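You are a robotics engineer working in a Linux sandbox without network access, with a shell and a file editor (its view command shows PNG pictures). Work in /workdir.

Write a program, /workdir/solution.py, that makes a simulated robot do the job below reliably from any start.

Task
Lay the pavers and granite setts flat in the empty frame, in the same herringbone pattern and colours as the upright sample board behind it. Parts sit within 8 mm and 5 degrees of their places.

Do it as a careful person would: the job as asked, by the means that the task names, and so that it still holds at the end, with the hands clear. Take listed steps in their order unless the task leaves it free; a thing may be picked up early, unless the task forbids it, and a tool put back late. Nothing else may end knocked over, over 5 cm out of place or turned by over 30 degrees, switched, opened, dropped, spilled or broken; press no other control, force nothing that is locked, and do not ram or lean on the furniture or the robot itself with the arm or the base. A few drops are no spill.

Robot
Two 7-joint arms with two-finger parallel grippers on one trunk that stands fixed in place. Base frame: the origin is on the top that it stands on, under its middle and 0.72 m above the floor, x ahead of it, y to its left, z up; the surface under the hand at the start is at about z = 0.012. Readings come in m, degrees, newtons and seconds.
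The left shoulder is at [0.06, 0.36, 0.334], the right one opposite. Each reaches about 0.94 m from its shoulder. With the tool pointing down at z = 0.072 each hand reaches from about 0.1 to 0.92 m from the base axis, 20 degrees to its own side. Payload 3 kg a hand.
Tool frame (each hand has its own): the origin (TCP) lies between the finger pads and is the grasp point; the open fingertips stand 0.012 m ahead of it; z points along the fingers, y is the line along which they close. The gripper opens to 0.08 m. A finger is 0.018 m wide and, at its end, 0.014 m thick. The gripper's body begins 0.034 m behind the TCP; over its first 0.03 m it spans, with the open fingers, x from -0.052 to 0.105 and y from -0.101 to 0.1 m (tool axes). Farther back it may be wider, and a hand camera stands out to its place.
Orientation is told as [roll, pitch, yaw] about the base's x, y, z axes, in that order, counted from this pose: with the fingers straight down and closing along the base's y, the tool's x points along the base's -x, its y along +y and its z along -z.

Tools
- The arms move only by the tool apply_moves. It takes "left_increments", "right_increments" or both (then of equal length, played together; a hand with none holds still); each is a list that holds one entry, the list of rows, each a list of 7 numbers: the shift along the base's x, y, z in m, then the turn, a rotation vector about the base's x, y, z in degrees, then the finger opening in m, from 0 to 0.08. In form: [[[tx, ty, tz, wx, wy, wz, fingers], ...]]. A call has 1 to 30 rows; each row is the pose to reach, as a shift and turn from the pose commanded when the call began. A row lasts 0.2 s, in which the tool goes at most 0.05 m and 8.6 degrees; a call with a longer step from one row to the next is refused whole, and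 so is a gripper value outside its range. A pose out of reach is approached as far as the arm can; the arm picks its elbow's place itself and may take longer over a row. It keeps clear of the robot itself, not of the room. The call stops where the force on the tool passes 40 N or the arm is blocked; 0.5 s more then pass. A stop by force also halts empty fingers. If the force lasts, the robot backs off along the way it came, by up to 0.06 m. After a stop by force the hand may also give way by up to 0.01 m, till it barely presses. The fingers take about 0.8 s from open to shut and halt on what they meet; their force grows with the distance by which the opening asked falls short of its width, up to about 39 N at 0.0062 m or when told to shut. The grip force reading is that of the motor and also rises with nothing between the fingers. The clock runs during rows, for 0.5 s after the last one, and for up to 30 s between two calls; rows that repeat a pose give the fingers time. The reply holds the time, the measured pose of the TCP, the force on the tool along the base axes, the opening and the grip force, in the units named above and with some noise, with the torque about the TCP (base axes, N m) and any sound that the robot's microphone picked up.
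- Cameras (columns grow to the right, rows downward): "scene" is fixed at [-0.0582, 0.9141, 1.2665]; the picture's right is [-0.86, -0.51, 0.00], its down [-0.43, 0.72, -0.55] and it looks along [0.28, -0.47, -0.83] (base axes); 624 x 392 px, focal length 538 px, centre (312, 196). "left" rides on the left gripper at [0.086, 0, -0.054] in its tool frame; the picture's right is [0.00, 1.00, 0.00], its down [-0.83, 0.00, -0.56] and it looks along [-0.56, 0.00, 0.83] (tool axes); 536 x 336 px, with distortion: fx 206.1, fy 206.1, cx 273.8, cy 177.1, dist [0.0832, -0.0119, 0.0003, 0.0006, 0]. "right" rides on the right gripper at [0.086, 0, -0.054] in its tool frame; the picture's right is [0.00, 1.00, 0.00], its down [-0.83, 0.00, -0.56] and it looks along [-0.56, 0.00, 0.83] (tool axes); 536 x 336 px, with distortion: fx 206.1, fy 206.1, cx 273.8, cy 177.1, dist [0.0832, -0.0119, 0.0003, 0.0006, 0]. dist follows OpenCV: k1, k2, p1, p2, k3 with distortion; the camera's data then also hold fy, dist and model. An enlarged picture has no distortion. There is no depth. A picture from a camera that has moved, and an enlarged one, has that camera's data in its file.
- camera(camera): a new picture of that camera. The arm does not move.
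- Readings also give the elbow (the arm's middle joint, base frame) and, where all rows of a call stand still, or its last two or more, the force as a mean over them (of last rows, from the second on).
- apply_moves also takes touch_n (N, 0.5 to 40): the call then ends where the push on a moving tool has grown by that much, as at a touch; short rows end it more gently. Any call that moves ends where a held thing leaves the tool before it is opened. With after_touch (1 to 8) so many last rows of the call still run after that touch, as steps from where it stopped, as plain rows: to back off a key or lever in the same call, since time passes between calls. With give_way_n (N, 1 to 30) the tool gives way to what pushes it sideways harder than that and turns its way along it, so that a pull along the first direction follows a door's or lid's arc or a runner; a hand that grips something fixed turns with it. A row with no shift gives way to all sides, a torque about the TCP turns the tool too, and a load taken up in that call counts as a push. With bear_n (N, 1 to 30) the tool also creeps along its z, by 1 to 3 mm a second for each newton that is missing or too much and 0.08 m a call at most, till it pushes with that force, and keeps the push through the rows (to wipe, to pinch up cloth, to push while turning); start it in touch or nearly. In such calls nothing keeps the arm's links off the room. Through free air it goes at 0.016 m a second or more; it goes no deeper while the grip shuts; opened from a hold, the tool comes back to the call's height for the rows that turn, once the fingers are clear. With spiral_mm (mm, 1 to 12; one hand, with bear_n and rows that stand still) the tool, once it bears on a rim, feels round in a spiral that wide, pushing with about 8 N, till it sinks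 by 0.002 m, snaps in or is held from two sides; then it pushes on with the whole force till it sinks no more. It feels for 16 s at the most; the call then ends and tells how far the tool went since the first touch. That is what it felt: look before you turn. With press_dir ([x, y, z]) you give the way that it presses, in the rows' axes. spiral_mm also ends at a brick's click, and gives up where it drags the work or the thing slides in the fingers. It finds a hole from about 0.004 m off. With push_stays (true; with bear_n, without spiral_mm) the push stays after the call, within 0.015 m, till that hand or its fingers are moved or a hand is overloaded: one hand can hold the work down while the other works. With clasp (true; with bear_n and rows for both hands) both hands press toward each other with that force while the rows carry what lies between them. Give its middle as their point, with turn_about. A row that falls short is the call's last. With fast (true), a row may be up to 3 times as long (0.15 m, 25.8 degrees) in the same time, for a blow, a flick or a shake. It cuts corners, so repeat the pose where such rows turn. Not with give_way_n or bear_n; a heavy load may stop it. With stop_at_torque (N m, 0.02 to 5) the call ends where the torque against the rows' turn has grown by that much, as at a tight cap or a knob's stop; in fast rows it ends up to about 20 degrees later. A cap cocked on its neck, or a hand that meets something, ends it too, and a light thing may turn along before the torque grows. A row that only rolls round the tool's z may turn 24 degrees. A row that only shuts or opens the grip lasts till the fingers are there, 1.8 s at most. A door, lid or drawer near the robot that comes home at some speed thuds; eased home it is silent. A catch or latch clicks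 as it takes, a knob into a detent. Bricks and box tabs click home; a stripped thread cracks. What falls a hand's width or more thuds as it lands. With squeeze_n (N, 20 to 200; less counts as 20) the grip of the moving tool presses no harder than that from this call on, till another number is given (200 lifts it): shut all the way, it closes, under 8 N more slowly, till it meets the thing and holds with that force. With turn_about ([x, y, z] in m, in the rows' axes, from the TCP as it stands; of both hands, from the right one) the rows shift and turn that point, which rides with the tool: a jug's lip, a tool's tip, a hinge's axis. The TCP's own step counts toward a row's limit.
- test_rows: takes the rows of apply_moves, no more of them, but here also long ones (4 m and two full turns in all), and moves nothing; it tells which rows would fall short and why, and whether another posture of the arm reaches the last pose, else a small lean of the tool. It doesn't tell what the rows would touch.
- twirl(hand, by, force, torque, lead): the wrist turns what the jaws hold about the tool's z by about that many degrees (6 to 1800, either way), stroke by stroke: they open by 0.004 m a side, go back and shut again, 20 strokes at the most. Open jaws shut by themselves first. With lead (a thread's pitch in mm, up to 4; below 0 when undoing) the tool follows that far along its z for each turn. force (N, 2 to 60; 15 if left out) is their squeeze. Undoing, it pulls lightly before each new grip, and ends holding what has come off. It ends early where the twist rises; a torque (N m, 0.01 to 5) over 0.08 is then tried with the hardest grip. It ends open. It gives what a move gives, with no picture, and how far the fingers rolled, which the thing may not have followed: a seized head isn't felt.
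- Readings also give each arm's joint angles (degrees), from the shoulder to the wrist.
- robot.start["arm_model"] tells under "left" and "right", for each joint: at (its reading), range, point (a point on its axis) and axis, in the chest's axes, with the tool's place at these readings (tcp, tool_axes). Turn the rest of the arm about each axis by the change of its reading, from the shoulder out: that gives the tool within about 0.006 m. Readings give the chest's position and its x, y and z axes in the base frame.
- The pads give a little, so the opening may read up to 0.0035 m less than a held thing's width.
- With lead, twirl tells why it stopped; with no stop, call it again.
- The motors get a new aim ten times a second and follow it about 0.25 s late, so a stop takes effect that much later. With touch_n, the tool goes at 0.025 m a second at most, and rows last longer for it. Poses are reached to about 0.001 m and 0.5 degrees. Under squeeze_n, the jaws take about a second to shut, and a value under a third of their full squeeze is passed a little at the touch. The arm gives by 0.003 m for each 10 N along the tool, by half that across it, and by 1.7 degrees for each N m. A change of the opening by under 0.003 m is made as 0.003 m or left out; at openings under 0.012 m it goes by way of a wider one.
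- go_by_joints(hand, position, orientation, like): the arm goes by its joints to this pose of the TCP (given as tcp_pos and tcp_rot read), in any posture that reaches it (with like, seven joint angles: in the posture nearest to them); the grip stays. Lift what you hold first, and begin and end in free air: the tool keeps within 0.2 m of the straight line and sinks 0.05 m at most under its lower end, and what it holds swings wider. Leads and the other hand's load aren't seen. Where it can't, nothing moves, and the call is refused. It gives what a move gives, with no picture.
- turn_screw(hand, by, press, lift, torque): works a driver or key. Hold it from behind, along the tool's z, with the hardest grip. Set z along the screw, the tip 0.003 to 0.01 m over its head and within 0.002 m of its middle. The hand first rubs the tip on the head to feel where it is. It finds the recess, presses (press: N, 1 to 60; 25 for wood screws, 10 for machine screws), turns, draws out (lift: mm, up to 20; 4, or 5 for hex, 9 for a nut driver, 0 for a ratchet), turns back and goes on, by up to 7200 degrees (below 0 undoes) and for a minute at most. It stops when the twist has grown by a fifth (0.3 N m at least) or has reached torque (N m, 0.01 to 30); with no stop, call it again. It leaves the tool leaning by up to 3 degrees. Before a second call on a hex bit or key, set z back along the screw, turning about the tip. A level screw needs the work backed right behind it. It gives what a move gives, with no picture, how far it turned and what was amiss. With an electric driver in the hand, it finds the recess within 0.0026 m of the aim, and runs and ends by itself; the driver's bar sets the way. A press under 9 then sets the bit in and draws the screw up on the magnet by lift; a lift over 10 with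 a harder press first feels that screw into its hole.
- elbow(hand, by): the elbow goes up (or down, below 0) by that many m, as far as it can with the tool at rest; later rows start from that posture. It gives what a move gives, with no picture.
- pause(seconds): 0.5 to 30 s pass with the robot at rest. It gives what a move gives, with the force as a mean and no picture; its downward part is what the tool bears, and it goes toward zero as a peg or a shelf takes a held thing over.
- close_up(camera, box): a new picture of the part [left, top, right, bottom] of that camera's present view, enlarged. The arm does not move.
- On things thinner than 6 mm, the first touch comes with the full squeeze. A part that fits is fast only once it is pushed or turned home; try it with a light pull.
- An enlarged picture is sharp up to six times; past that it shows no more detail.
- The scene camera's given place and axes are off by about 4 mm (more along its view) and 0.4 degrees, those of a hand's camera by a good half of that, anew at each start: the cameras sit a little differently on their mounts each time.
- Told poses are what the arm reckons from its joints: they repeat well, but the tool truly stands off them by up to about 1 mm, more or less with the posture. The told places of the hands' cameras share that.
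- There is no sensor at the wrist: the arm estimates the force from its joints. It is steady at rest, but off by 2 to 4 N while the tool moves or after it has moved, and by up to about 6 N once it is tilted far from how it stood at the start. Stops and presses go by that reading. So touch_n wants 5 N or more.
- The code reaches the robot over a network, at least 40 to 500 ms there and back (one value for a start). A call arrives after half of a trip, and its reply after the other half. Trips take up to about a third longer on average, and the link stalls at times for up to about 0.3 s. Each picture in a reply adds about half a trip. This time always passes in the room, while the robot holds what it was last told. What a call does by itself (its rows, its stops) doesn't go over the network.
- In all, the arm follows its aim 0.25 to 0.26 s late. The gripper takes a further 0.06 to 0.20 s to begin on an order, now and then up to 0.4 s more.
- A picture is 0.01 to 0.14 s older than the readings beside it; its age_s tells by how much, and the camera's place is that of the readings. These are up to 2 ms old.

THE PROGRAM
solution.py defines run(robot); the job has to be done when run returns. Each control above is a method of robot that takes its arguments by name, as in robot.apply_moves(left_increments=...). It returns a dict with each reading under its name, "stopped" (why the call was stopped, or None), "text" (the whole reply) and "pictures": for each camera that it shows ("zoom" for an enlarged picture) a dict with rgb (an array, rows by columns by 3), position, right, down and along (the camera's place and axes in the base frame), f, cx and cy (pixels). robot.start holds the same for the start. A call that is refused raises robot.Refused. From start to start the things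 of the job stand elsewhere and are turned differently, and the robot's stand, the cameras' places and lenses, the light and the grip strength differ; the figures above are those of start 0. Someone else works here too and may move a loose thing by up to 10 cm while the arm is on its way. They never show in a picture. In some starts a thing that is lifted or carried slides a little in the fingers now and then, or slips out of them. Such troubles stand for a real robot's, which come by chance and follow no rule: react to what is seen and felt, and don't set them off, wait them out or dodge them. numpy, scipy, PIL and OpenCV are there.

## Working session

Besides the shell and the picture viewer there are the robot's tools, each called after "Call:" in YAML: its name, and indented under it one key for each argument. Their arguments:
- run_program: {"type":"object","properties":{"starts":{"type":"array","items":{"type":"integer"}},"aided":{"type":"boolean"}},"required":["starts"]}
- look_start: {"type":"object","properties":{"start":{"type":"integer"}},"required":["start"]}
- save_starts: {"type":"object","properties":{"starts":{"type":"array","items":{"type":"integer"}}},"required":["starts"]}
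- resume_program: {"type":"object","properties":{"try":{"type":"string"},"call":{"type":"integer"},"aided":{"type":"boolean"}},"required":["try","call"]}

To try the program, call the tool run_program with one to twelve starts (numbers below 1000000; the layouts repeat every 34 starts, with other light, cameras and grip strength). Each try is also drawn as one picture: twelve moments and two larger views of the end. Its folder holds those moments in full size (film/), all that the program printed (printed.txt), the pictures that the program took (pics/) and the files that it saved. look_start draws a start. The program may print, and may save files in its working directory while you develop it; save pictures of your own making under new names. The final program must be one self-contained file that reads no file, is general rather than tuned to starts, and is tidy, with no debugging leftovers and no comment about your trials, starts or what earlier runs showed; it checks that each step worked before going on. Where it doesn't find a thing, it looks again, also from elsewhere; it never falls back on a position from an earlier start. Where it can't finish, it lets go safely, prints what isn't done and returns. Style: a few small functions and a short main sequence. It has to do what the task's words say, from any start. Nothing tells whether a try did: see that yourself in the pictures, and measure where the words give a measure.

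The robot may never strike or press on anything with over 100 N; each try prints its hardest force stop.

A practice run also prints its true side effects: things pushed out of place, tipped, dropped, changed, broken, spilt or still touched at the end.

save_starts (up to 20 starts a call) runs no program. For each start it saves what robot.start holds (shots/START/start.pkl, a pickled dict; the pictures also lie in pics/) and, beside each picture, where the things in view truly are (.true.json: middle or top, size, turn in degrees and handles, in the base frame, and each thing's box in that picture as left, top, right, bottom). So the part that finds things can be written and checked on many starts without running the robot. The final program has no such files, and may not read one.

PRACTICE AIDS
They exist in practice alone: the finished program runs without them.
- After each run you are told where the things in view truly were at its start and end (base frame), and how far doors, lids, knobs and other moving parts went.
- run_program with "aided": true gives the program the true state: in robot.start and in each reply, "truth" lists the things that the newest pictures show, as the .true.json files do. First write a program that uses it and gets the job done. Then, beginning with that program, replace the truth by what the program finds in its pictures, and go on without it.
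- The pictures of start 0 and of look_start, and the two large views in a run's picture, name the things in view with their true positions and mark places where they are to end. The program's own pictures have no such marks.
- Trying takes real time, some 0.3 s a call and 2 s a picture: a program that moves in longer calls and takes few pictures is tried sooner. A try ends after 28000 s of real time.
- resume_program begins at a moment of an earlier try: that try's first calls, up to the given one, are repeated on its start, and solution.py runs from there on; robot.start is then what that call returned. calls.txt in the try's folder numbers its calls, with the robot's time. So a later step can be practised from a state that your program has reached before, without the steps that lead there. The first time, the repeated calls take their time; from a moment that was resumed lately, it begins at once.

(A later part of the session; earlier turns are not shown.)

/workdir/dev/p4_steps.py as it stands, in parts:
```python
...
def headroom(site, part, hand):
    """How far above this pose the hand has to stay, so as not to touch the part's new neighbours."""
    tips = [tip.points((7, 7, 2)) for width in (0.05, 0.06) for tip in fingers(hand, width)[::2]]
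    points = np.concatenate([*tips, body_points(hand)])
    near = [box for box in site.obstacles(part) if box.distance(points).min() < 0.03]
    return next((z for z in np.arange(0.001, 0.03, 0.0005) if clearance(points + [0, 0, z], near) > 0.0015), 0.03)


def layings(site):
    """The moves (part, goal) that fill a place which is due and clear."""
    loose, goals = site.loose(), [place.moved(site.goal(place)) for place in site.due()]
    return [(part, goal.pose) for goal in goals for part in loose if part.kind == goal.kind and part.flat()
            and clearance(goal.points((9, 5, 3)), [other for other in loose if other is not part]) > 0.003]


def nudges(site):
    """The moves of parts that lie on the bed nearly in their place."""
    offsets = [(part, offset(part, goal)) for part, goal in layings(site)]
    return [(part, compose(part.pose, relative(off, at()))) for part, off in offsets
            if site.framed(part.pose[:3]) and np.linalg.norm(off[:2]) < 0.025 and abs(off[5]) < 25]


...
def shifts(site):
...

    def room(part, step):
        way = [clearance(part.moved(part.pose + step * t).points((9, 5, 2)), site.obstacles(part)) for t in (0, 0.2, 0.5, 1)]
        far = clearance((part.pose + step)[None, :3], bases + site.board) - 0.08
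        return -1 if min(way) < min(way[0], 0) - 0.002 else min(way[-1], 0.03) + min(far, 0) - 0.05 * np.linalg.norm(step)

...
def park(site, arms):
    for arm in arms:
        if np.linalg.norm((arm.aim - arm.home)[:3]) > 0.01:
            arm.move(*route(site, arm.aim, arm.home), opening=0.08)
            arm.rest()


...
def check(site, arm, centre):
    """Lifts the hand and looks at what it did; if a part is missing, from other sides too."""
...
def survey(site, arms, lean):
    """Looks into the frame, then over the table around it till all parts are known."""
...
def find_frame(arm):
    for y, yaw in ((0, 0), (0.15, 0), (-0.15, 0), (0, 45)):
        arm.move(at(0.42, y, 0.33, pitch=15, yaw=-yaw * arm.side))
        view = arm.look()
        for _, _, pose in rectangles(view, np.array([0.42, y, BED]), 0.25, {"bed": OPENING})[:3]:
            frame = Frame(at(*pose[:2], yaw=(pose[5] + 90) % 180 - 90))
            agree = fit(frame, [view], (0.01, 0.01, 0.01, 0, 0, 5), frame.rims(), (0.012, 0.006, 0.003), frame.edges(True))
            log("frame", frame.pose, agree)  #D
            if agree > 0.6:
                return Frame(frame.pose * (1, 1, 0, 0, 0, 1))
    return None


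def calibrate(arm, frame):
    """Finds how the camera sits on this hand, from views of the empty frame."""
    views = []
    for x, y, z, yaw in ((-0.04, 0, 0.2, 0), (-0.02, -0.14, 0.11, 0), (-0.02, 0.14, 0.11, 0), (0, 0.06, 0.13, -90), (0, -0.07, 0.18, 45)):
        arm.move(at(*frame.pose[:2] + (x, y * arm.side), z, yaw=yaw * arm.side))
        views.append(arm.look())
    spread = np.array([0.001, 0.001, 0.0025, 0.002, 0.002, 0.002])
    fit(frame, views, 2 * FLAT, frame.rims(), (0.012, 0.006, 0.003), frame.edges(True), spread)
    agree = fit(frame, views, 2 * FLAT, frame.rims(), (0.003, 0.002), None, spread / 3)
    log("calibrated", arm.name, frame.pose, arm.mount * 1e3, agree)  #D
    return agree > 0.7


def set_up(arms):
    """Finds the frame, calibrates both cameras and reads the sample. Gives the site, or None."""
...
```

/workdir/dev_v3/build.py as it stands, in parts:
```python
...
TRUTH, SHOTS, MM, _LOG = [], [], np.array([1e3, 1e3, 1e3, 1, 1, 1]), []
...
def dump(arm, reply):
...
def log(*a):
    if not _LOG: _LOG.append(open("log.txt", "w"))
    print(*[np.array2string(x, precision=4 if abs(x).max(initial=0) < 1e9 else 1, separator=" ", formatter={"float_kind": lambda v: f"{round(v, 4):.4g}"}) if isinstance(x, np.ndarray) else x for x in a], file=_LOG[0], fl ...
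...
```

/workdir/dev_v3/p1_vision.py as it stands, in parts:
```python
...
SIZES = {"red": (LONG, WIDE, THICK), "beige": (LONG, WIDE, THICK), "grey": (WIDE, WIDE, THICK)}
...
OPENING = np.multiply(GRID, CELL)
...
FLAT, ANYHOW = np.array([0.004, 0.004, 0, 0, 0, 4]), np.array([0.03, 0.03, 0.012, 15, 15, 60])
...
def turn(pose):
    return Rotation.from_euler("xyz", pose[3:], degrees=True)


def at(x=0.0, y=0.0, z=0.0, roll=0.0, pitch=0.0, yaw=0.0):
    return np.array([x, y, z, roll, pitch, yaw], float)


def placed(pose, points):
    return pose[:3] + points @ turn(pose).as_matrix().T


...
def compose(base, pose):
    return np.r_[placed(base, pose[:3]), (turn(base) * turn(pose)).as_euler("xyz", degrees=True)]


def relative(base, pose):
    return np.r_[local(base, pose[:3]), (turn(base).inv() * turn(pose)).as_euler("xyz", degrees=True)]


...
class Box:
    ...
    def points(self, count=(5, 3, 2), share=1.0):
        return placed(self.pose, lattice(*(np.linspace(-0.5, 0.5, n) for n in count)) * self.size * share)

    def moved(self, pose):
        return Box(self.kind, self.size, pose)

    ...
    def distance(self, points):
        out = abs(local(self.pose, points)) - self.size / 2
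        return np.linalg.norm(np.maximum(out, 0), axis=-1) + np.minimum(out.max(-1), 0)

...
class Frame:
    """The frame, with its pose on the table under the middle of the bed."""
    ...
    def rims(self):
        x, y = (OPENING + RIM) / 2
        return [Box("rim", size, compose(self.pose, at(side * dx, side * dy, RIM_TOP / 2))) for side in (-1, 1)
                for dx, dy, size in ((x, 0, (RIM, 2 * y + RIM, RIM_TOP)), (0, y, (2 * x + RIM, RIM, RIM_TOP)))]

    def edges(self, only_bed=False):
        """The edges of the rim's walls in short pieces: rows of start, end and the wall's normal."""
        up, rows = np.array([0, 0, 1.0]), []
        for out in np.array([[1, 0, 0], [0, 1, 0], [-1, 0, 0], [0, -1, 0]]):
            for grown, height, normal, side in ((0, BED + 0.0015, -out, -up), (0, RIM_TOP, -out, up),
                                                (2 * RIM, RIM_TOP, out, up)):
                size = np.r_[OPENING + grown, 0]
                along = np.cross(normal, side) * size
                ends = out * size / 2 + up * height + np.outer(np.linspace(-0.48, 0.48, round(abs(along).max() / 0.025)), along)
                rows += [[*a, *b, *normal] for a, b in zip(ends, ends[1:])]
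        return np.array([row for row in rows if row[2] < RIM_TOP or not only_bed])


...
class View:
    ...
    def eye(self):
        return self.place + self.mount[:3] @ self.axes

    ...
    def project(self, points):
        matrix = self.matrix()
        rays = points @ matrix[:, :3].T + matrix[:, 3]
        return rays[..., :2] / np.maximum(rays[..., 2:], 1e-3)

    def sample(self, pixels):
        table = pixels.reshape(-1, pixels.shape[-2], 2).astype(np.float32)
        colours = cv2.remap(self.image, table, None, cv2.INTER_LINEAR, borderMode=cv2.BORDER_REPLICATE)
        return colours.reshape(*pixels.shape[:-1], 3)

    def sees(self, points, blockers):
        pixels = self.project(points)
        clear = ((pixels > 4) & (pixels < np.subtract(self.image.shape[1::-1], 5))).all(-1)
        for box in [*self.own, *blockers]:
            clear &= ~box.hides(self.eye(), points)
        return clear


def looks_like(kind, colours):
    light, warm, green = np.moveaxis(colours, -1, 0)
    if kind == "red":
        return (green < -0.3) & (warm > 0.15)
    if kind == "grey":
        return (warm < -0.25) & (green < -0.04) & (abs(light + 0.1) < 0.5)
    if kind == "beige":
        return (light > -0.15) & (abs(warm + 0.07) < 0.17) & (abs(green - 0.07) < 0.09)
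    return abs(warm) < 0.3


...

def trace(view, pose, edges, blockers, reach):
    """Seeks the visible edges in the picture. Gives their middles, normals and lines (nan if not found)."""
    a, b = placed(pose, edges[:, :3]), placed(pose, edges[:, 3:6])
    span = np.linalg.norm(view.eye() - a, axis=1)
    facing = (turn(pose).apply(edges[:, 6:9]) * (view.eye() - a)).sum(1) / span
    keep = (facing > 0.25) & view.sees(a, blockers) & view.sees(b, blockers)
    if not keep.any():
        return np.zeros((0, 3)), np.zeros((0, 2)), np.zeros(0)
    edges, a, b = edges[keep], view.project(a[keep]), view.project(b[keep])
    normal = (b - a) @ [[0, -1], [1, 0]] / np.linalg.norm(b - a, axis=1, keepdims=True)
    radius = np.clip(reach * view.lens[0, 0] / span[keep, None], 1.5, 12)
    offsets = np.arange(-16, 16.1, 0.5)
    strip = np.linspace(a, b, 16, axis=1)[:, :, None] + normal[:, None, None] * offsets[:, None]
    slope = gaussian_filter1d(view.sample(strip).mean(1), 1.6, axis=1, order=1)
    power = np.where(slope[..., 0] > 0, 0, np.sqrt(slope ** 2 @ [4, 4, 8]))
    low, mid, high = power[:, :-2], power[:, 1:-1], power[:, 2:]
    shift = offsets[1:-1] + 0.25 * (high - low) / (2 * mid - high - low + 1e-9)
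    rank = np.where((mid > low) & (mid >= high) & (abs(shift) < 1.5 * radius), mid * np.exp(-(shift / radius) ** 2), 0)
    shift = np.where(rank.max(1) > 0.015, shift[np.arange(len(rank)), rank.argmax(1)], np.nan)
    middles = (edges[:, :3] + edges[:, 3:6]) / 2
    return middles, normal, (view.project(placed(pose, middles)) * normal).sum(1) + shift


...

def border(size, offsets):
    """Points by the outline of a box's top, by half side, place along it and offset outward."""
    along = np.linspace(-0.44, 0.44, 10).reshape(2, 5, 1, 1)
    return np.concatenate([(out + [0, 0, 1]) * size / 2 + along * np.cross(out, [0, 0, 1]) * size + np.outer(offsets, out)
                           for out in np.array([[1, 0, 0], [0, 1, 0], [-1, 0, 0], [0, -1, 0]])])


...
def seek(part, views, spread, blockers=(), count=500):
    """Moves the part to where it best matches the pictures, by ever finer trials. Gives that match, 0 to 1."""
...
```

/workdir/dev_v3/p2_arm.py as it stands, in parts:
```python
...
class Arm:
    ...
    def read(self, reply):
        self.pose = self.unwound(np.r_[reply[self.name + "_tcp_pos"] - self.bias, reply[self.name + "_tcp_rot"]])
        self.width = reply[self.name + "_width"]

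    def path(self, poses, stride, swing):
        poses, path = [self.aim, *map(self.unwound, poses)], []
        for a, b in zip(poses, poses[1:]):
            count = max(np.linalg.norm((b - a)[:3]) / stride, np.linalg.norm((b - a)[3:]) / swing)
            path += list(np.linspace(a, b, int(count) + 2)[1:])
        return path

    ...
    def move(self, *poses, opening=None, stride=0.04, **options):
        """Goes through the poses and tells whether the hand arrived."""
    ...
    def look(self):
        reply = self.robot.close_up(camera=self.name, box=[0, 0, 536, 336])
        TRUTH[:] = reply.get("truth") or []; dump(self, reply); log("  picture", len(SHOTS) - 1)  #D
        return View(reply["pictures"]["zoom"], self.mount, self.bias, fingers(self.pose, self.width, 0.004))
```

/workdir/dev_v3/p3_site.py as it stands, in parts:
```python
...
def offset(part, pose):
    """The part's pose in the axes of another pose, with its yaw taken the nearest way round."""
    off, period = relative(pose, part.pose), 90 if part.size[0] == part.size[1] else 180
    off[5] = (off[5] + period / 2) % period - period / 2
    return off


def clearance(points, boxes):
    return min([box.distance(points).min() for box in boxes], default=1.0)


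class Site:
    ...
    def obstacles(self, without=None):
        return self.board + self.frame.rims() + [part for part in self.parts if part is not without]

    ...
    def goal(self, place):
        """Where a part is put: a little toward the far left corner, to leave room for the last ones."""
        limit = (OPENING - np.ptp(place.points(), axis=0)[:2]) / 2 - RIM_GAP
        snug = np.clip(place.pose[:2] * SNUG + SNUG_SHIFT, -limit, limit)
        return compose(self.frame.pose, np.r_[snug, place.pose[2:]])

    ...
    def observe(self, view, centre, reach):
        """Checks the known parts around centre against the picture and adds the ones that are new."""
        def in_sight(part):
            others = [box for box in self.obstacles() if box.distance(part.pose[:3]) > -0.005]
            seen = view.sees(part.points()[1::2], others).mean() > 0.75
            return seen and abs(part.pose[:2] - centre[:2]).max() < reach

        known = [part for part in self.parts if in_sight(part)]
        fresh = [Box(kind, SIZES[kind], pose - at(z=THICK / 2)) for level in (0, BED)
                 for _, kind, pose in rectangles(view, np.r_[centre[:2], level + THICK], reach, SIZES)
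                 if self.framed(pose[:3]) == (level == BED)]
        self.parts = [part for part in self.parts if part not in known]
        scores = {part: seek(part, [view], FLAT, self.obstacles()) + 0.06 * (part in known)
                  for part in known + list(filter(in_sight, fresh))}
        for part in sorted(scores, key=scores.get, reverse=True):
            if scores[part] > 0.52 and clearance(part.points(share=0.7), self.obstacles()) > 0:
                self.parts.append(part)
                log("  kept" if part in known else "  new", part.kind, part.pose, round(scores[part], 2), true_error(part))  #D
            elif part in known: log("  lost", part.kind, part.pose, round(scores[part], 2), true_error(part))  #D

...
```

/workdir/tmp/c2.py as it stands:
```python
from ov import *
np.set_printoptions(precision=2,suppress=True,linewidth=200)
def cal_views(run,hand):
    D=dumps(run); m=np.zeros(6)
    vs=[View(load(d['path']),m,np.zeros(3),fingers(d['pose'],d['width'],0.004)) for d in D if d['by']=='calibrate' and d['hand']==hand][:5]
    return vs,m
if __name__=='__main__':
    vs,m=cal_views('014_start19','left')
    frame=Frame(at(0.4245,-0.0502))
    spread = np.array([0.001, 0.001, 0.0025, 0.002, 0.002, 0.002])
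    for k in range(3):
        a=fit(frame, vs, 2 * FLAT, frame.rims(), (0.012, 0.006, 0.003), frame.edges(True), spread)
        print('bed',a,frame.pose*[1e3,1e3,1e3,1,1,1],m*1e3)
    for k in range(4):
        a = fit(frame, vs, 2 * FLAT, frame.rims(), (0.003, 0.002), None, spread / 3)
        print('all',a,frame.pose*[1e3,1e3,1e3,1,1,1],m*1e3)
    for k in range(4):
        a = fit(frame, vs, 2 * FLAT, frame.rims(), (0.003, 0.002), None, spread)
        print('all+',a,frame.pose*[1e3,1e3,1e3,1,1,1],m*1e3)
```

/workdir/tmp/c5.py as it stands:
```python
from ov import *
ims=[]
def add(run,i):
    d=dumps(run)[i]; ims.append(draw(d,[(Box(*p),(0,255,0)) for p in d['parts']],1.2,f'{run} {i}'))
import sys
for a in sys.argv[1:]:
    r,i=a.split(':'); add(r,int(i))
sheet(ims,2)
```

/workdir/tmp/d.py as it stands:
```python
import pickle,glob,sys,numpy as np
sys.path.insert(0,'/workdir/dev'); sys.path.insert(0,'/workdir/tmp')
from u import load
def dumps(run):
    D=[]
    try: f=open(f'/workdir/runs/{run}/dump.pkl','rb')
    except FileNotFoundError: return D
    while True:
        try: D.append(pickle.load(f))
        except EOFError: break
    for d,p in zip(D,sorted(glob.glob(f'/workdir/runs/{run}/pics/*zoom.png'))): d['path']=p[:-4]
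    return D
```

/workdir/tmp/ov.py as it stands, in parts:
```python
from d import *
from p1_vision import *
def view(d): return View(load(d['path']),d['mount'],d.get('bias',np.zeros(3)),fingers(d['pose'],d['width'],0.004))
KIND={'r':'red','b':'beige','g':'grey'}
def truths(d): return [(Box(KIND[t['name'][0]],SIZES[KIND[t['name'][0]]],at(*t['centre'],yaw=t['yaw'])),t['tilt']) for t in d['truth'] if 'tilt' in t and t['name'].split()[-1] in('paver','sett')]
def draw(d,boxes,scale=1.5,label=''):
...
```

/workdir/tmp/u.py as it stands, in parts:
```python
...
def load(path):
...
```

```bash
cd /workdir && sed -i 's/(abs(light + 0.1) < 0.5)/(abs(light + 0.2) < 0.58)/' dev/p1_vision.py && cd tmp && cat > c7.py <<'E'
from ov import *
import os,pickle
np.set_printoptions(precision=2,suppress=True,linewidth=200)
runs=sorted(os.path.basename(p) for p in glob.glob('/workdir/runs/01[34]_*'))[int(sys.argv[1])::2]
R=[]
rng=np.random.default_rng(0)
for run in runs:
    for i,d in enumerate(dumps(run)):
        if d['by'] not in('check','approach','survey') or 'path' not in d or d.get('frame') is None: continue
        if run=='014_start19' and d['hand']=='left': continue
        v=view(d); TT=truths(d); T=[b for b,t in TT]; fr=Frame(d['frame'])
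        c=v.eye() - v.axes[2] * v.eye()[2] / v.axes[2, 2] if d['by']=='survey' else d['pose'][:3]
        reach=0.24 if d['by']=='survey' else 0.13
        for b,t in TT:
            O=[o for o in T if o is not b]+fr.rims()
            if t==0 and abs(b.pose[:2]-c[:2]).max()<reach and v.sees(b.points()[1::2],O).mean()>0.75 and (b.pose[2]<0.02 or rng.random()<0.2):
                q=b.moved(b.pose); s=seek(q,[v],FLAT,O,300); R.append((run,i,d['by'],b.kind,True,s,np.linalg.norm((q.pose-b.pose)[:2])*1e3,b.pose))
        for k in range(2):
            b=Box('beige',SIZES['beige'],at(*(c[:2]+rng.uniform(-reach,reach,2)*0.7),0.015,yaw=rng.choice([0,90,rng.uniform(0,180)])))
            if abs(b.pose[:2]-d['frame'][:2]-0).max()<0.3 and (abs(b.pose[:2]-d['frame'][:2])<OPENING/2).all(): b.pose[2]=0.027
            if all(o.distance(b.points((5,3,3),0.7)).min()>0 for o in T+fr.rims()) and v.sees(b.points()[1::2],T+fr.rims()).mean()>0.75:
                R.append((run,i,d['by'],'beige',False,seek(b,[v],FLAT,T+fr.rims(),300),0,b.pose))
pickle.dump(R,open(f'c7_{sys.argv[1]}.pkl','wb'))
E
(python3 c7.py 0 & python3 c7.py 1; wait); cat > c8.py <<'E'
import pickle,numpy as np
np.set_printoptions(precision=2,suppress=True,linewidth=200)
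R=pickle.load(open('c7_0.pkl','rb'))+pickle.load(open('c7_1.pkl','rb'))
for by in (('survey',),('check','approach')):
  for k in('red','grey','beige'):
    for t in(True,False):
        s=np.array([r[5] for r in R if r[3]==k and r[4]==t and r[2] in by]); e=np.array([r[6] for r in R if r[3]==k and r[4]==t and r[2] in by])
        if len(s): print(by,k,t,len(s),np.percentile(s,[0,1,5,25,50,95,99,100]),'err',np.percentile(e,[50,95,99,100]))
for r in sorted([r for r in R if r[4]],key=lambda r:r[5])[:12]: print(r)
for r in sorted([r for r in R if r[4]],key=lambda r:-r[6])[:12]: print(r)
for r in sorted([r for r in R if not r[4]],key=lambda r:-r[5])[:6]: print(r)
E
python3 c8.py | sed 's/np.float64//g'
```

```text
('survey',) red True 122 [0.65 0.65 0.68 0.71 0.74 0.83 0.91 0.92] err [1.11 2.36 3.97 7.33]
('survey',) grey True 133 [0.61 0.62 0.63 0.67 0.69 0.77 0.87 0.88] err [0.95 1.97 2.24 2.42]
('survey',) beige True 107 [0.53 0.56 0.56 0.63 0.68 0.82 0.87 0.92] err [1.02 2.25 2.34 2.41]
('survey',) beige False 93 [0.04 0.05 0.07 0.11 0.15 0.24 0.28 0.28] err [0. 0. 0. 0.]
('check', 'approach') red True 225 [0.69 0.72 0.74 0.77 0.79 0.87 0.88 0.89] err [1.19 2.45 3.2  4.47]
('check', 'approach') grey True 174 [0.64 0.65 0.69 0.72 0.75 0.88 0.9  0.9 ] err [0.9  1.98 2.12 2.76]
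('check', 'approach') beige True 186 [0.24 0.49 0.57 0.64 0.71 0.89 0.91 0.92] err [1.06 1.93 2.47 2.67]
('check', 'approach') beige False 233 [0.06 0.07 0.08 0.12 0.17 0.28 0.34 0.45] err [0. 0. 0. 0.]
('013_start3', 41, 'check', 'beige', True, (0.24394227515400027), (1.8852338671273428), array([0.4 , 0.53, 0.01, 0.  , 0.  , 6.  ]))
('014_start14', 69, 'approach', 'beige', True, (0.4569897146783295), (0.9811344150294039), array([  0.64,   0.34,   0.01,   0.  ,   0.  , 165.  ]))
('014_start14', 71, 'approach', 'beige', True, (0.4910653125206769), (0.9259604789945226), array([  0.64,   0.34,   0.01,   0.  ,   0.  , 165.  ]))
('014_start18', 67, 'approach', 'beige', True, (0.4996988804305361), (1.4227125046694142), array([  0.6 ,  -0.19,   0.01,   0.  ,   0.  , -38.  ]))
('014_start4', 14, 'survey', 'beige', True, (0.5333640984192923), (1.3351045096119118), array([ 0.57, -0.31,  0.01,  0.  ,  0.  , 22.  ]))
('014_start14', 30, 'approach', 'beige', True, (0.5534994175300971), (0.3853486487432375), array([ 0.55, -0.31,  0.01,  0.  ,  0.  , -4.  ]))
('013_start12', 43, 'approach', 'beige', True, (0.5536212191665923), (1.6469918022570493), array([ 0.55, -0.32,  0.01,  0.  ,  0.  ,  1.  ]))
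('014_start18', 27, 'approach', 'beige', True, (0.5537196013119209), (0.6642671104201802), array([ 0.55, -0.34,  0.01,  0.  ,  0.  , 15.  ]))
('013_start12', 12, 'survey', 'beige', True, (0.5583136635038819), (0.2527243645303128), array([ 0.57, -0.19,  0.01,  0.  ,  0.  ,  7.  ]))
('014_start13', 14, 'survey', 'beige', True, (0.5593619885377324), (1.231361553619564), array([  0.54,  -0.41,   0.01,   0.  ,   0.  , -32.  ]))
('014_start13', 12, 'survey', 'beige', True, (0.5640219804768454), (0.6354711430310241), array([   0.6 ,    0.29,    0.01,    0.  ,    0.  , -133.  ]))
('014_start14', 14, 'survey', 'beige', True, (0.5643566266510167), (1.5029661964695291), array([ 0.55, -0.31,  0.01,  0.  ,  0.  , -4.  ]))
('014_start15', 14, 'survey', 'red', True, (0.7764033346285613), (7.332229704313912), array([ 0.45, -0.09,  0.01,  0.  ,  0.  , 30.  ]))
('014_start16', 55, 'check', 'red', True, (0.8603030487852195), (4.47484626139792), array([  0.4 ,   0.13,   0.03,   0.  ,   0.  , -89.  ]))
('014_start17', 15, 'survey', 'red', True, (0.7664583850905052), (4.201138891444578), array([ 0.41, -0.36,  0.01,  0.  ,  0.  , 30.  ]))
('014_start14', 91, 'approach', 'red', True, (0.7865859806904344), (3.9859871148422408), array([  0.4 ,  -0.08,   0.03,   0.  ,   0.  , -90.  ]))
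('014_start4', 76, 'approach', 'red', True, (0.7876267155441963), (3.318526592031871), array([ 0.42,  0.5 ,  0.01,  0.  ,  0.  , 12.  ]))
('014_start15', 15, 'survey', 'red', True, (0.6970978871896526), (3.1097794747835286), array([ 0.42, -0.33,  0.01,  0.  ,  0.  , 19.  ]))
('014_start4', 75, 'check', 'red', True, (0.7913042459721754), (2.8361590992103896), array([ 0.5 ,  0.12,  0.03,  0.  ,  0.  , 90.  ]))
('013_start9', 17, 'survey', 'red', True, (0.7278349239228212), (2.7716718090603583), array([ 0.37,  0.3 ,  0.01,  0.  ,  0.  , 25.  ]))
('013_start12', 51, 'approach', 'grey', True, (0.6440680417983778), (2.7610169124472415), array([  0.23,   0.28,   0.01,   0.  ,   0.  , -87.  ]))
('013_start9', 53, 'approach', 'red', True, (0.8402338914725471), (2.7089634525449777), array([ 0.37,  0.3 ,  0.01,  0.  ,  0.  , 25.  ]))
('013_start9', 53, 'approach', 'beige', True, (0.8421316997498576), (2.670565729130749), array([0.43, 0.2 , 0.03, 0.  , 0.  , 1.  ]))
('013_start3', 51, 'approach', 'red', True, (0.7717841510403983), (2.6179735441201952), array([ 0.35, -0.4 ,  0.01,  0.  ,  0.  ,  6.  ]))
('013_start12', 47, 'approach', 'beige', False, (0.4474666958380959), 0, array([ 0.45, -0.23,  0.01,  0.  ,  0.  , 82.44]))
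('014_start15', 54, 'approach', 'beige', False, (0.3507607993338713), 0, array([ 0.35,  0.03,  0.03,  0.  ,  0.  , 87.39]))
('013_start9', 78, 'check', 'beige', False, (0.34508864289481067), 0, array([ 0.54, -0.17,  0.01,  0.  ,  0.  ,  0.46]))
('013_start9', 70, 'check', 'beige', False, (0.33401480337148914), 0, array([ 0.66, -0.23,  0.01,  0.  ,  0.  , 90.13]))
('013_start12', 35, 'approach', 'beige', False, (0.3247178633016829), 0, array([  0.65,   0.58,   0.01,   0.  ,   0.  , 103.15]))
('013_start3', 51, 'approach', 'beige', False, (0.3096666596691673), 0, array([ 0.35, -0.23,  0.01,  0.  ,  0.  , 90.87]))
```

```bash
cd /workdir/tmp && python3 c5.py 013_start3:41 014_start18:67 013_start12:47 014_start16:55 014_start14:91 014_start15:14
```

```text
(no output)
```

View /workdir/tmp/m1.png

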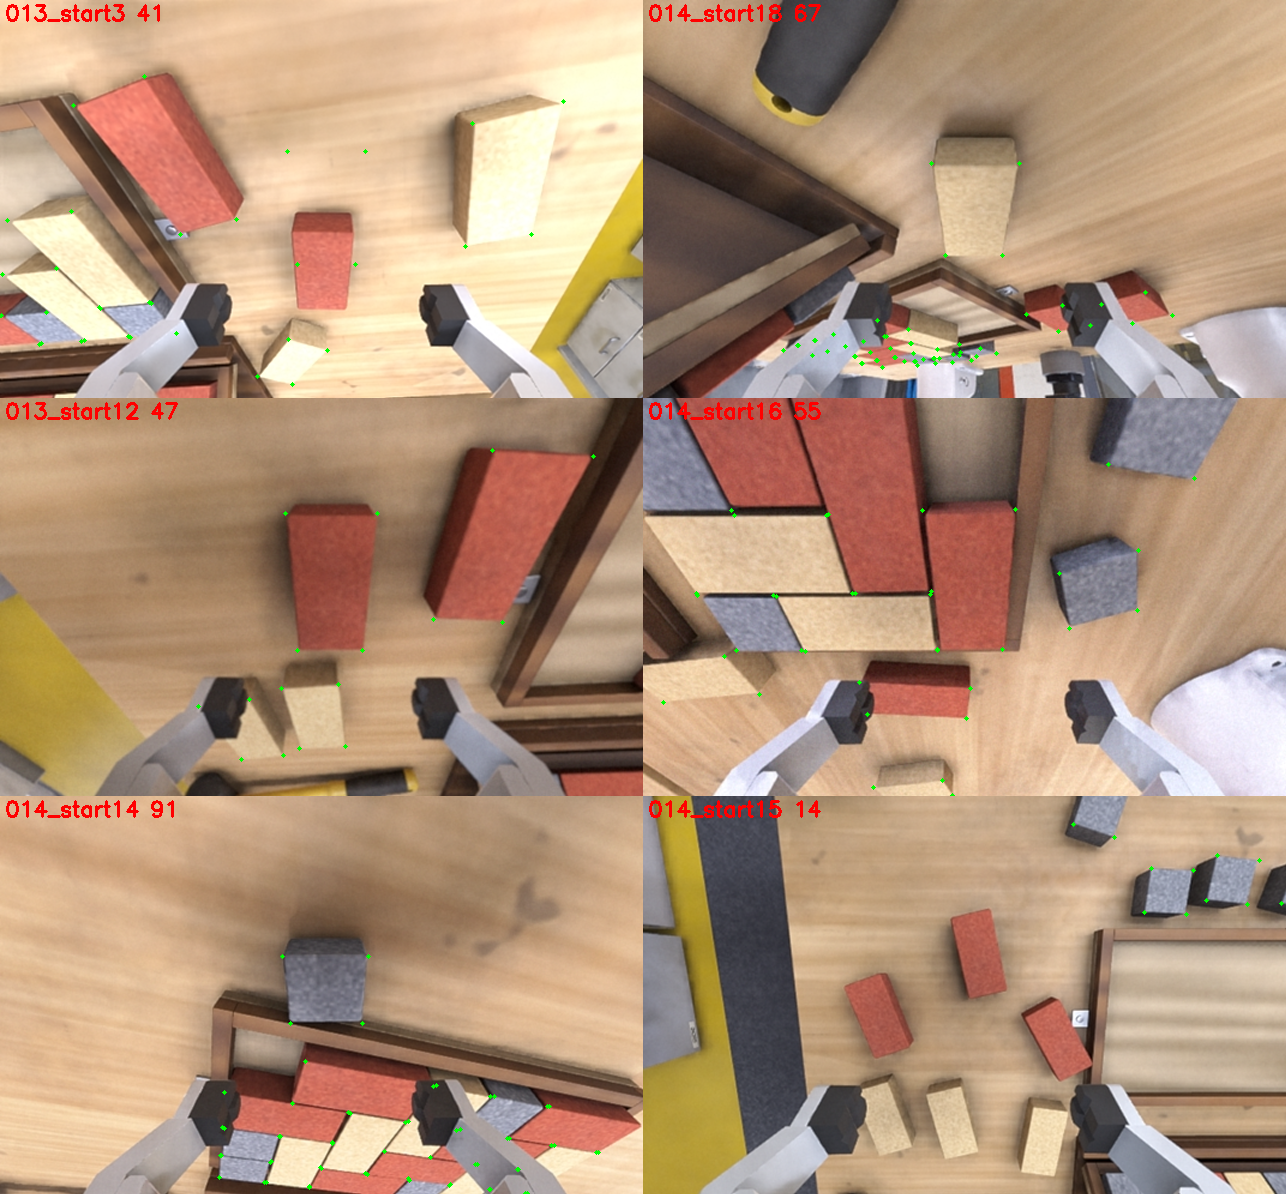

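```bash
cd /workdir && python3 - <<'E'
def sub(p,a,b):
    s=open(p).read(); assert s.count(a)==1,(p,a,s.count(a)); open(p,'w').write(s.replace(a,b))
sub('dev/p1_vision.py','(light > -0.15) & (abs(warm + 0.07) < 0.17) & (abs(green - 0.07) < 0.09)','(light > -0.2) & (abs(warm + 0.1) < 0.2) & (abs(green - 0.04) < 0.12)')
sub('dev/p3_site.py','+ 0.06 * (part in known)','+ 0.1 * (part in known)')
sub('dev/p4_steps.py','''    offsets = [(part, offset(part, goal)) for part, goal in layings(site)]
    return [(part, compose(part.pose, relative(off, at()))) for part, off in offsets
''','''    offsets = [(part, goal, offset(part, goal)) for part, goal in layings(site)]
    return [(part, np.r_[goal[:5], part.pose[5] - off[5]]) for part, goal, off in offsets
''')
sub('dev/p4_steps.py','''    spread = np.array([0.001, 0.001, 0.0025, 0.002, 0.002, 0.002])
    fit(frame, views, 2 * FLAT, frame.rims(), (0.012, 0.006, 0.003), frame.edges(True), spread)
    agree = fit(frame, views, 2 * FLAT, frame.rims(), (0.003, 0.002), None, spread / 3)
''','''    start, spread, fits = frame.pose, np.array([0.001, 0.001, 0.0025, 0.002, 0.002, 0.002]), []
    for guess in np.random.normal(size=(6, 6)) * spread:
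        frame.pose, arm.mount[:] = start, guess
        fit(frame, views, 2 * FLAT, (0.012, 0.006, 0.003) * 3, True, spread)
        fits.append((fit(frame, views, 2 * FLAT, (0.003, 0.002), False, spread), frame.pose, arm.mount.copy()))
    agree, frame.pose, arm.mount[:] = max(fits, key=lambda found: found[0])
''')
sub('dev/p4_steps.py','return agree > 0.7','return agree > 0.85')
sub('dev/p4_steps.py','frame.rims(), (0.012, 0.006, 0.003), frame.edges(True))','(0.012, 0.006, 0.003), True)')
s=open('dev/p1_vision.py').read()
a=s.index('def trace('); b=s.index('def border(')
s=s[:a]+'''def trace(view, frame, edges, reach):
    """Seeks the frame's visible edges in the picture. Gives their middles, normals and lines (nan if not found)."""
    a, b = placed(frame.pose, edges[:, :3]), placed(frame.pose, edges[:, 3:6])
    span = np.linalg.norm(view.eye() - a, axis=1)
    facing = (turn(frame.pose).apply(edges[:, 6:9]) * (view.eye() - a)).sum(1) / span
    keep = (facing > 0.25) & view.sees(a, frame.rims()) & view.sees(b, frame.rims())
    if not keep.any():
        return np.zeros((0, 3)), np.zeros((0, 2)), np.zeros(0)
    edges, a, b = edges[keep], view.project(a[keep]), view.project(b[keep])
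    normal = (b - a) @ [[0, -1], [1, 0]] / np.linalg.norm(b - a, axis=1, keepdims=True)
    radius = np.clip(reach * view.lens[0, 0] / span[keep, None], 1.5, 12)
    offsets = np.arange(-16, 16.1, 0.5)
    strip = np.linspace(a, b, 16, axis=1)[:, :, None] + normal[:, None, None] * offsets[:, None]
    slope = gaussian_filter1d(view.sample(strip).mean(1), 1.6, axis=1, order=1)
    darkening = np.where(slope[..., 0] > 0, 0, np.sqrt(slope ** 2 @ [4, 4, 8]))
    low, mid, high = darkening[:, :-2], darkening[:, 1:-1], darkening[:, 2:]
    shift = offsets[1:-1] + 0.25 * (high - low) / (2 * mid - high - low + 1e-9)
    rank = np.where((mid > low) & (mid >= high) & (abs(shift) < 1.5 * radius), mid * np.exp(-(shift / radius) ** 2), 0)
    shift = np.where(rank.max(1) > 0.015, shift[np.arange(len(rank)), rank.argmax(1)], np.nan)
    middles = (edges[:, :3] + edges[:, 3:6]) / 2
    return middles, normal, (view.project(placed(frame.pose, middles)) * normal).sum(1) + shift


def fit(frame, views, spread, reaches, only_bed, mount_spread=(0,) * 6):
    """Fits the frame's pose, and the camera's mount if asked, to the pictures. Gives the share of edges that agree."""
    spread, edges = np.r_[spread, mount_spread], frame.edges(only_bed)
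    start, mount, free = frame.pose, views[0].mount.copy(), spread > 0

    def misses(change):
        full = np.zeros(12)
        full[free] = change * spread[free]
        frame.pose = compose(start, full[:6])
        views[0].mount[:] = mount + full[6:]
        return np.concatenate([(view.project(placed(frame.pose, middles)) * normal).sum(1) - line
                               for view, (middles, normal, line) in zip(views, traces)])

    change = np.zeros(free.sum())
    for reach in reaches:
        traces = [trace(view, frame, edges, reach) for view in views]
        soft = 200 * reach
        change = least_squares(lambda c: np.r_[np.arcsinh(np.nan_to_num(misses(c)) / soft) * soft / 0.4, c],
                               change, loss="soft_l1", xtol=1e-3, ftol=1e-3).x
        agree = abs(misses(change)) < 1
    return agree.sum() / max(len(agree), 6)


'''+s[b:]
s=s.replace('def edges(self, only_bed=False)','def edges(self, only_bed)')
open('dev/p1_vision.py','w').write(s)
sub('dev/p4_steps.py','''part.moved(part.pose + step * t).points((9, 5, 2)), site.obstacles(part)) for t in (0, 0.2, 0.5, 1)]''','''part.moved(part.pose + step * t).points((15, 8, 3)), near) for t in np.linspace(0, 1, 7)]''')
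sub('dev/p4_steps.py','''    def room(part, step):
''','''    def room(part, step):
        near = site.near(part)[1:]
''')
sub('dev/p4_steps.py','clearance(points + [0, 0, z], near) > 0.0015','clearance(points + [0, 0, z], near) > 0.0025')
E
cat > tmp/c4.py <<'E'
from c2 import *
import os,sys,time
runs=sorted(os.path.basename(p) for p in glob.glob('/workdir/runs/01[34]_*'))
rng=np.random.default_rng(int(sys.argv[1]))
def cal(frame,views,m,dm):
    start, spread, fits = frame.pose, np.array([0.001, 0.001, 0.0025, 0.002, 0.002, 0.002]), []
    for guess in np.random.normal(size=(6, 6)) * spread:
        frame.pose, m[:] = start, guess+dm
        fit(frame, views, 2 * FLAT, (0.012, 0.006, 0.003) * 3, True, spread)
        fits.append((fit(frame, views, 2 * FLAT, (0.003, 0.002), False, spread), frame.pose, m.copy()))
    agree, frame.pose, m[:] = max(fits, key=lambda found: found[0])
    return agree
r=[]
for run in runs[int(sys.argv[1])::2]:
    D=dumps(run); f0=[d['frame'] for d in D if d['frame'] is not None][0]
    for hand in('right','left'):
        vs,m=cal_views(run,hand); frame=Frame(f0.copy()); a=cal(frame,vs,m,0); m0=m.copy(); p0=frame.pose.copy(); print(run,hand,round(a,3),m*1e3)
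        for k in range(10):
            dm=rng.normal(size=6)*[.003,.003,.006,.006,.006,.006]; dp=rng.normal(size=6)*[.004,.004,0,0,0,.5]
            frame=Frame(p0+dp); a=cal(frame,vs,m,m0+dm)
            e=np.linalg.norm((frame.pose-p0)[:2])*1e3; r.append((a,e,np.linalg.norm((m-m0)[:3])*1e3))
r=np.array(r); print(len(r),'bad',(r[:,2]>3).sum(),'agree of bad',np.sort(r[r[:,2]>3,0])[-8:],'min agree good',r[r[:,2]<=3,0].min(),'pct',np.percentile(r[:,1],[50,90,99]),np.percentile(r[:,2],[50,90,99]))
E
cd tmp; (python3 c4.py 0 > c3a.txt 2>&1 & python3 c4.py 1 > c3b.txt 2>&1; wait); cat c3a.txt c3b.txt; cat ../dev/t_drag.py
```

```text
013_start12 right 1.0 [-1.48  1.05 -3.29 -1.87  0.29  0.25]
013_start12 left 0.988 [ 0.75  1.3  -0.84 -2.33 -2.03  1.06]
013_start5 right 1.0 [ 1.14  0.77 -0.81  1.6  -3.18 -5.54]
013_start5 left 0.994 [-1.5  -0.83  1.51 -2.89 -0.33  1.64]
014_start13 right 1.0 [ 1.46  3.47  1.55 -7.24  2.36 -0.28]
014_start13 left 0.994 [ 0.69  2.42  1.65  1.44  4.44 -2.72]
014_start15 right 1.0 [-0.08 -0.86  5.17 -1.05 -6.18  0.11]
014_start15 left 0.994 [-0.2   1.03 -2.97  0.54  0.93  4.09]
014_start17 right 1.0 [ 1.17  2.16 -0.11 -0.09  0.36  1.29]
014_start17 left 0.988 [-1.64  2.53  2.45  1.99  2.82 -4.4 ]
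014_start19 right 1.0 [-1.55  2.19  3.3  -1.14 -0.93  0.43]
014_start19 left 0.994 [-3.19  1.99  8.43 -3.31  3.32  2.71]
120 bad 0 agree of bad [] min agree good 0.9881656804733728 pct [0.04 0.11 0.16] [0.21 0.4  0.59]
013_start3 right 1.0 [-1.    2.43  0.09  1.06  1.9  -1.13]
013_start3 left 1.0 [ 1.07 -0.59 -3.29 -4.17  2.23 -0.02]
013_start9 right 1.0 [-1.05  3.93  3.6  -0.47  0.32  3.52]
013_start9 left 0.994 [-0.6   1.05 -7.87 -1.46 -3.66 -7.03]
014_start14 right 1.0 [ 1.46  1.23 -1.81 -2.11  4.   -0.79]
014_start14 left 0.994 [ 1.49  0.21  1.43 -2.64  1.62 -0.9 ]
014_start16 right 1.0 [ 0.5  -0.23 -0.63  0.53  0.57 -0.67]
014_start16 left 0.988 [-0.74  1.61  1.47 -3.39  0.43 -1.12]
014_start18 right 1.0 [-2.53  0.63 -0.18  1.81 -0.32 -0.9 ]
014_start18 left 0.994 [-1.3   0.23 -4.51 -1.9  -2.38 -0.97]
014_start4 right 1.0 [-1.57 -1.06  0.85 -1.54 -3.41 -4.66]
014_start4 left 1.0 [-2.57  0.4   2.62 -2.87 -2.82 -2.64]
120 bad 0 agree of bad [] min agree good 0.9824561403508771 pct [0.05 0.13 0.16] [0.2  0.5  0.71]

def run(robot):
    L, R = Arm(robot, "left"), Arm(robot, "right")
    for a in (L, R):
        a.move(np.r_[a.aim[:2] - [0.03, 0], 0.37, 0, 0, 0]); a.rest()
    def near(p):
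        R.look(); log("TRUTH", [(t["centre"], t["yaw"], t["tilt"]) for t in TRUTH if np.linalg.norm(np.array(t["centre"][:2]) - p[:2]) < 0.07])
    for p, d, n, w in ((at(0.422, -0.29, 0.042, yaw=-7), at(0, -0.03, yaw=15), 8, 0.012),
                    (at(0.586, -0.219, 0.042, yaw=-18), at(-0.04, 0), 15, 0.0),
                    (at(0.25, -0.05, 0.042, yaw=0), at(0.0, 0.02, yaw=20), 6, 0.0),
                    (at(0.299, -0.137, 0.042, yaw=-26), at(0.004, 0.003, yaw=3), 12, 0.012),
                    (at(0.451, -0.104, 0.042, yaw=-2), at(0.0, 0.05, yaw=0), 10, 0.012)):
        R.move(p + at(z=0.08), opening=w); near(p)
        R.move(p + at(z=0.012))
        R.move(p - at(z=0.004), touch_n=6)
        q = R.aim.copy()
        R.move(q, q, q, q + d, bear_n=n, stride=0.004)
        R.move(R.aim + at(z=0.08)); near(p + d)
        log("WANT", p + d)
```

```bash
cd /workdir
cat > dev/t_drag2.py <<'E'

def run(robot):
    arms = [Arm(robot, "right"), Arm(robot, "left")]
    site = set_up(arms)
    survey(site, arms, 0)
    R = arms[0]; park(site, arms[1:])
    fy = site.frame.pose[1]
    part = min([p for p in site.parts if p.kind == "red" and p.pose[1] < fy], key=lambda p: np.linalg.norm(p.pose[:2] - [0.425, fy - 0.2]))
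    def tr():
        R.look(); return [(t["centre"], t["yaw"], t["tilt"]) for t in TRUTH if "tilt" in t and np.linalg.norm(np.array(t["centre"][:2]) - R.pose[:2]) < 0.05]
    x, y, yaw = part.pose[0], part.pose[1], part.pose[5]
    for hy, stride, opts in ((0, 0.004, dict(bear_n=8)), (0, 0.002, dict(bear_n=8)), (0, 0.002, dict(bear_n=8, touch_n=12)), (0, 0.002, dict(bear_n=8, give_way_n=10)), (0, 0.002, dict(bear_n=4)),
                         (90, 0.004, dict(bear_n=8)), (90, 0.002, dict(bear_n=8)), (90, 0.002, dict(bear_n=8, touch_n=12)), (90, 0.002, dict(bear_n=8, give_way_n=10)), (90, 0.002, dict(bear_n=4)), (90, 0.001, dict(bear_n=6, touch_n=10))):
        log("TEST", hy, stride, opts)
        R.move(at(x, y, 0.12, yaw=hy), opening=0.014)
        t = tr(); log("TRUTH", t); x, y = t[0][0][:2]
        R.move(at(x, y, 0.0505, yaw=hy)); R.move(at(x, y, 0.0365, yaw=hy), stride=0.001, touch_n=6)
        end = np.r_[x, fy - 0.196 - 0.025 + 0.015, R.aim[2:]]
        try:
            R.move(*[R.aim] * 4, end, stride=stride, press_dir=[0, 0, -1], **opts)
        except robot.Refused as e:
            log("REFUSED", e)
        R.move(R.aim + at(z=0.07)); t = tr(); log("TRUTH after", t); x, y = t[0][0][:2]
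        R.move(at(x, y, 0.0505, yaw=hy)); R.move(at(x, y, 0.0365, yaw=hy), stride=0.001, touch_n=6)
        try:
            R.move(*[R.aim] * 4, R.aim + at(y=-0.012), stride=stride, press_dir=[0, 0, -1], **opts)
        except robot.Refused as e:
            log("REFUSED", e)
        R.move(R.aim + at(z=0.07))
E
python3 dev/build.py dev/t_drag2.py
```

```text
862 lines
```

Call:
run_program:
  starts: [13]
  aided: true

```text
start 13: the program ran to its end; ended at 317 s after 172 calls; force stops 13, the hardest at 78 N; side effects: none; picture: runs/015_start13/film.png
truly, at the start (base frame, m): granite sett middle [0.255, 0.09, 0.015], turned -86.0 degrees; beige paver middle [0.541, -0.409, 0.015], turned -32.0 degrees; beige paver middle [0.6, -0.189, 0.015], turned -55.0 degrees; granite sett middle [0.257, 0.014, 0.015], turned -84.0 degrees; red paver middle [0.391, 0.405, 0.015], turned -3.0 degrees; red paver middle [0.658, 0.473, 0.015], turned 24.0 degrees; red paver middle [0.435, 0.314, 0.015], turned 3.0 degrees; red paver middle [0.386, -0.217, 0.015], turned 2.0 degrees; granite sett middle [0.193, 0.169, 0.015], turned -107.0 degrees; beige paver middle [0.337, 0.507, 0.015], turned -2.0 degrees; beige paver middle [0.602, 0.289, 0.015], turned -133.0 degrees; beige paver middle [0.593, -0.306, 0.015], turned -3.0 degrees; granite sett middle [0.18, -0.023, 0.015], turned -74.0 degrees; granite sett middle [0.316, 0.273, 0.015], turned -81.0 degrees; red paver middle [0.412, -0.382, 0.015], turned -10.0 degrees; red paver middle [0.384, -0.297, 0.015], turned 0.0 degrees
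truly, at the end (base frame, m): granite sett middle [0.255, 0.09, 0.015], turned -86.0 degrees; beige paver middle [0.6, -0.189, 0.015], turned -55.0 degrees; granite sett middle [0.257, 0.014, 0.015], turned -84.0 degrees; red paver middle [0.391, 0.405, 0.015], turned -3.0 degrees; red paver middle [0.658, 0.473, 0.015], turned 24.0 degrees; red paver middle [0.435, 0.314, 0.015], turned 3.0 degrees; red paver middle [0.389, -0.194, 0.015], turned -6.0 degrees; granite sett middle [0.193, 0.169, 0.015], turned -107.0 degrees; beige paver middle [0.337, 0.507, 0.015], turned -2.0 degrees; beige paver middle [0.602, 0.289, 0.015], turned -133.0 degrees; beige paver middle [0.593, -0.306, 0.015], turned -3.0 degrees; granite sett middle [0.18, -0.023, 0.015], turned -74.0 degrees; granite sett middle [0.316, 0.273, 0.015], turned -81.0 degrees; red paver middle [0.412, -0.382, 0.015], turned -10.0 degrees; red paver middle [0.384, -0.297, 0.015], turned 0.0 degrees; granite sett middle [0.25, -0.159, 0.015], turned -71.0 degrees
```

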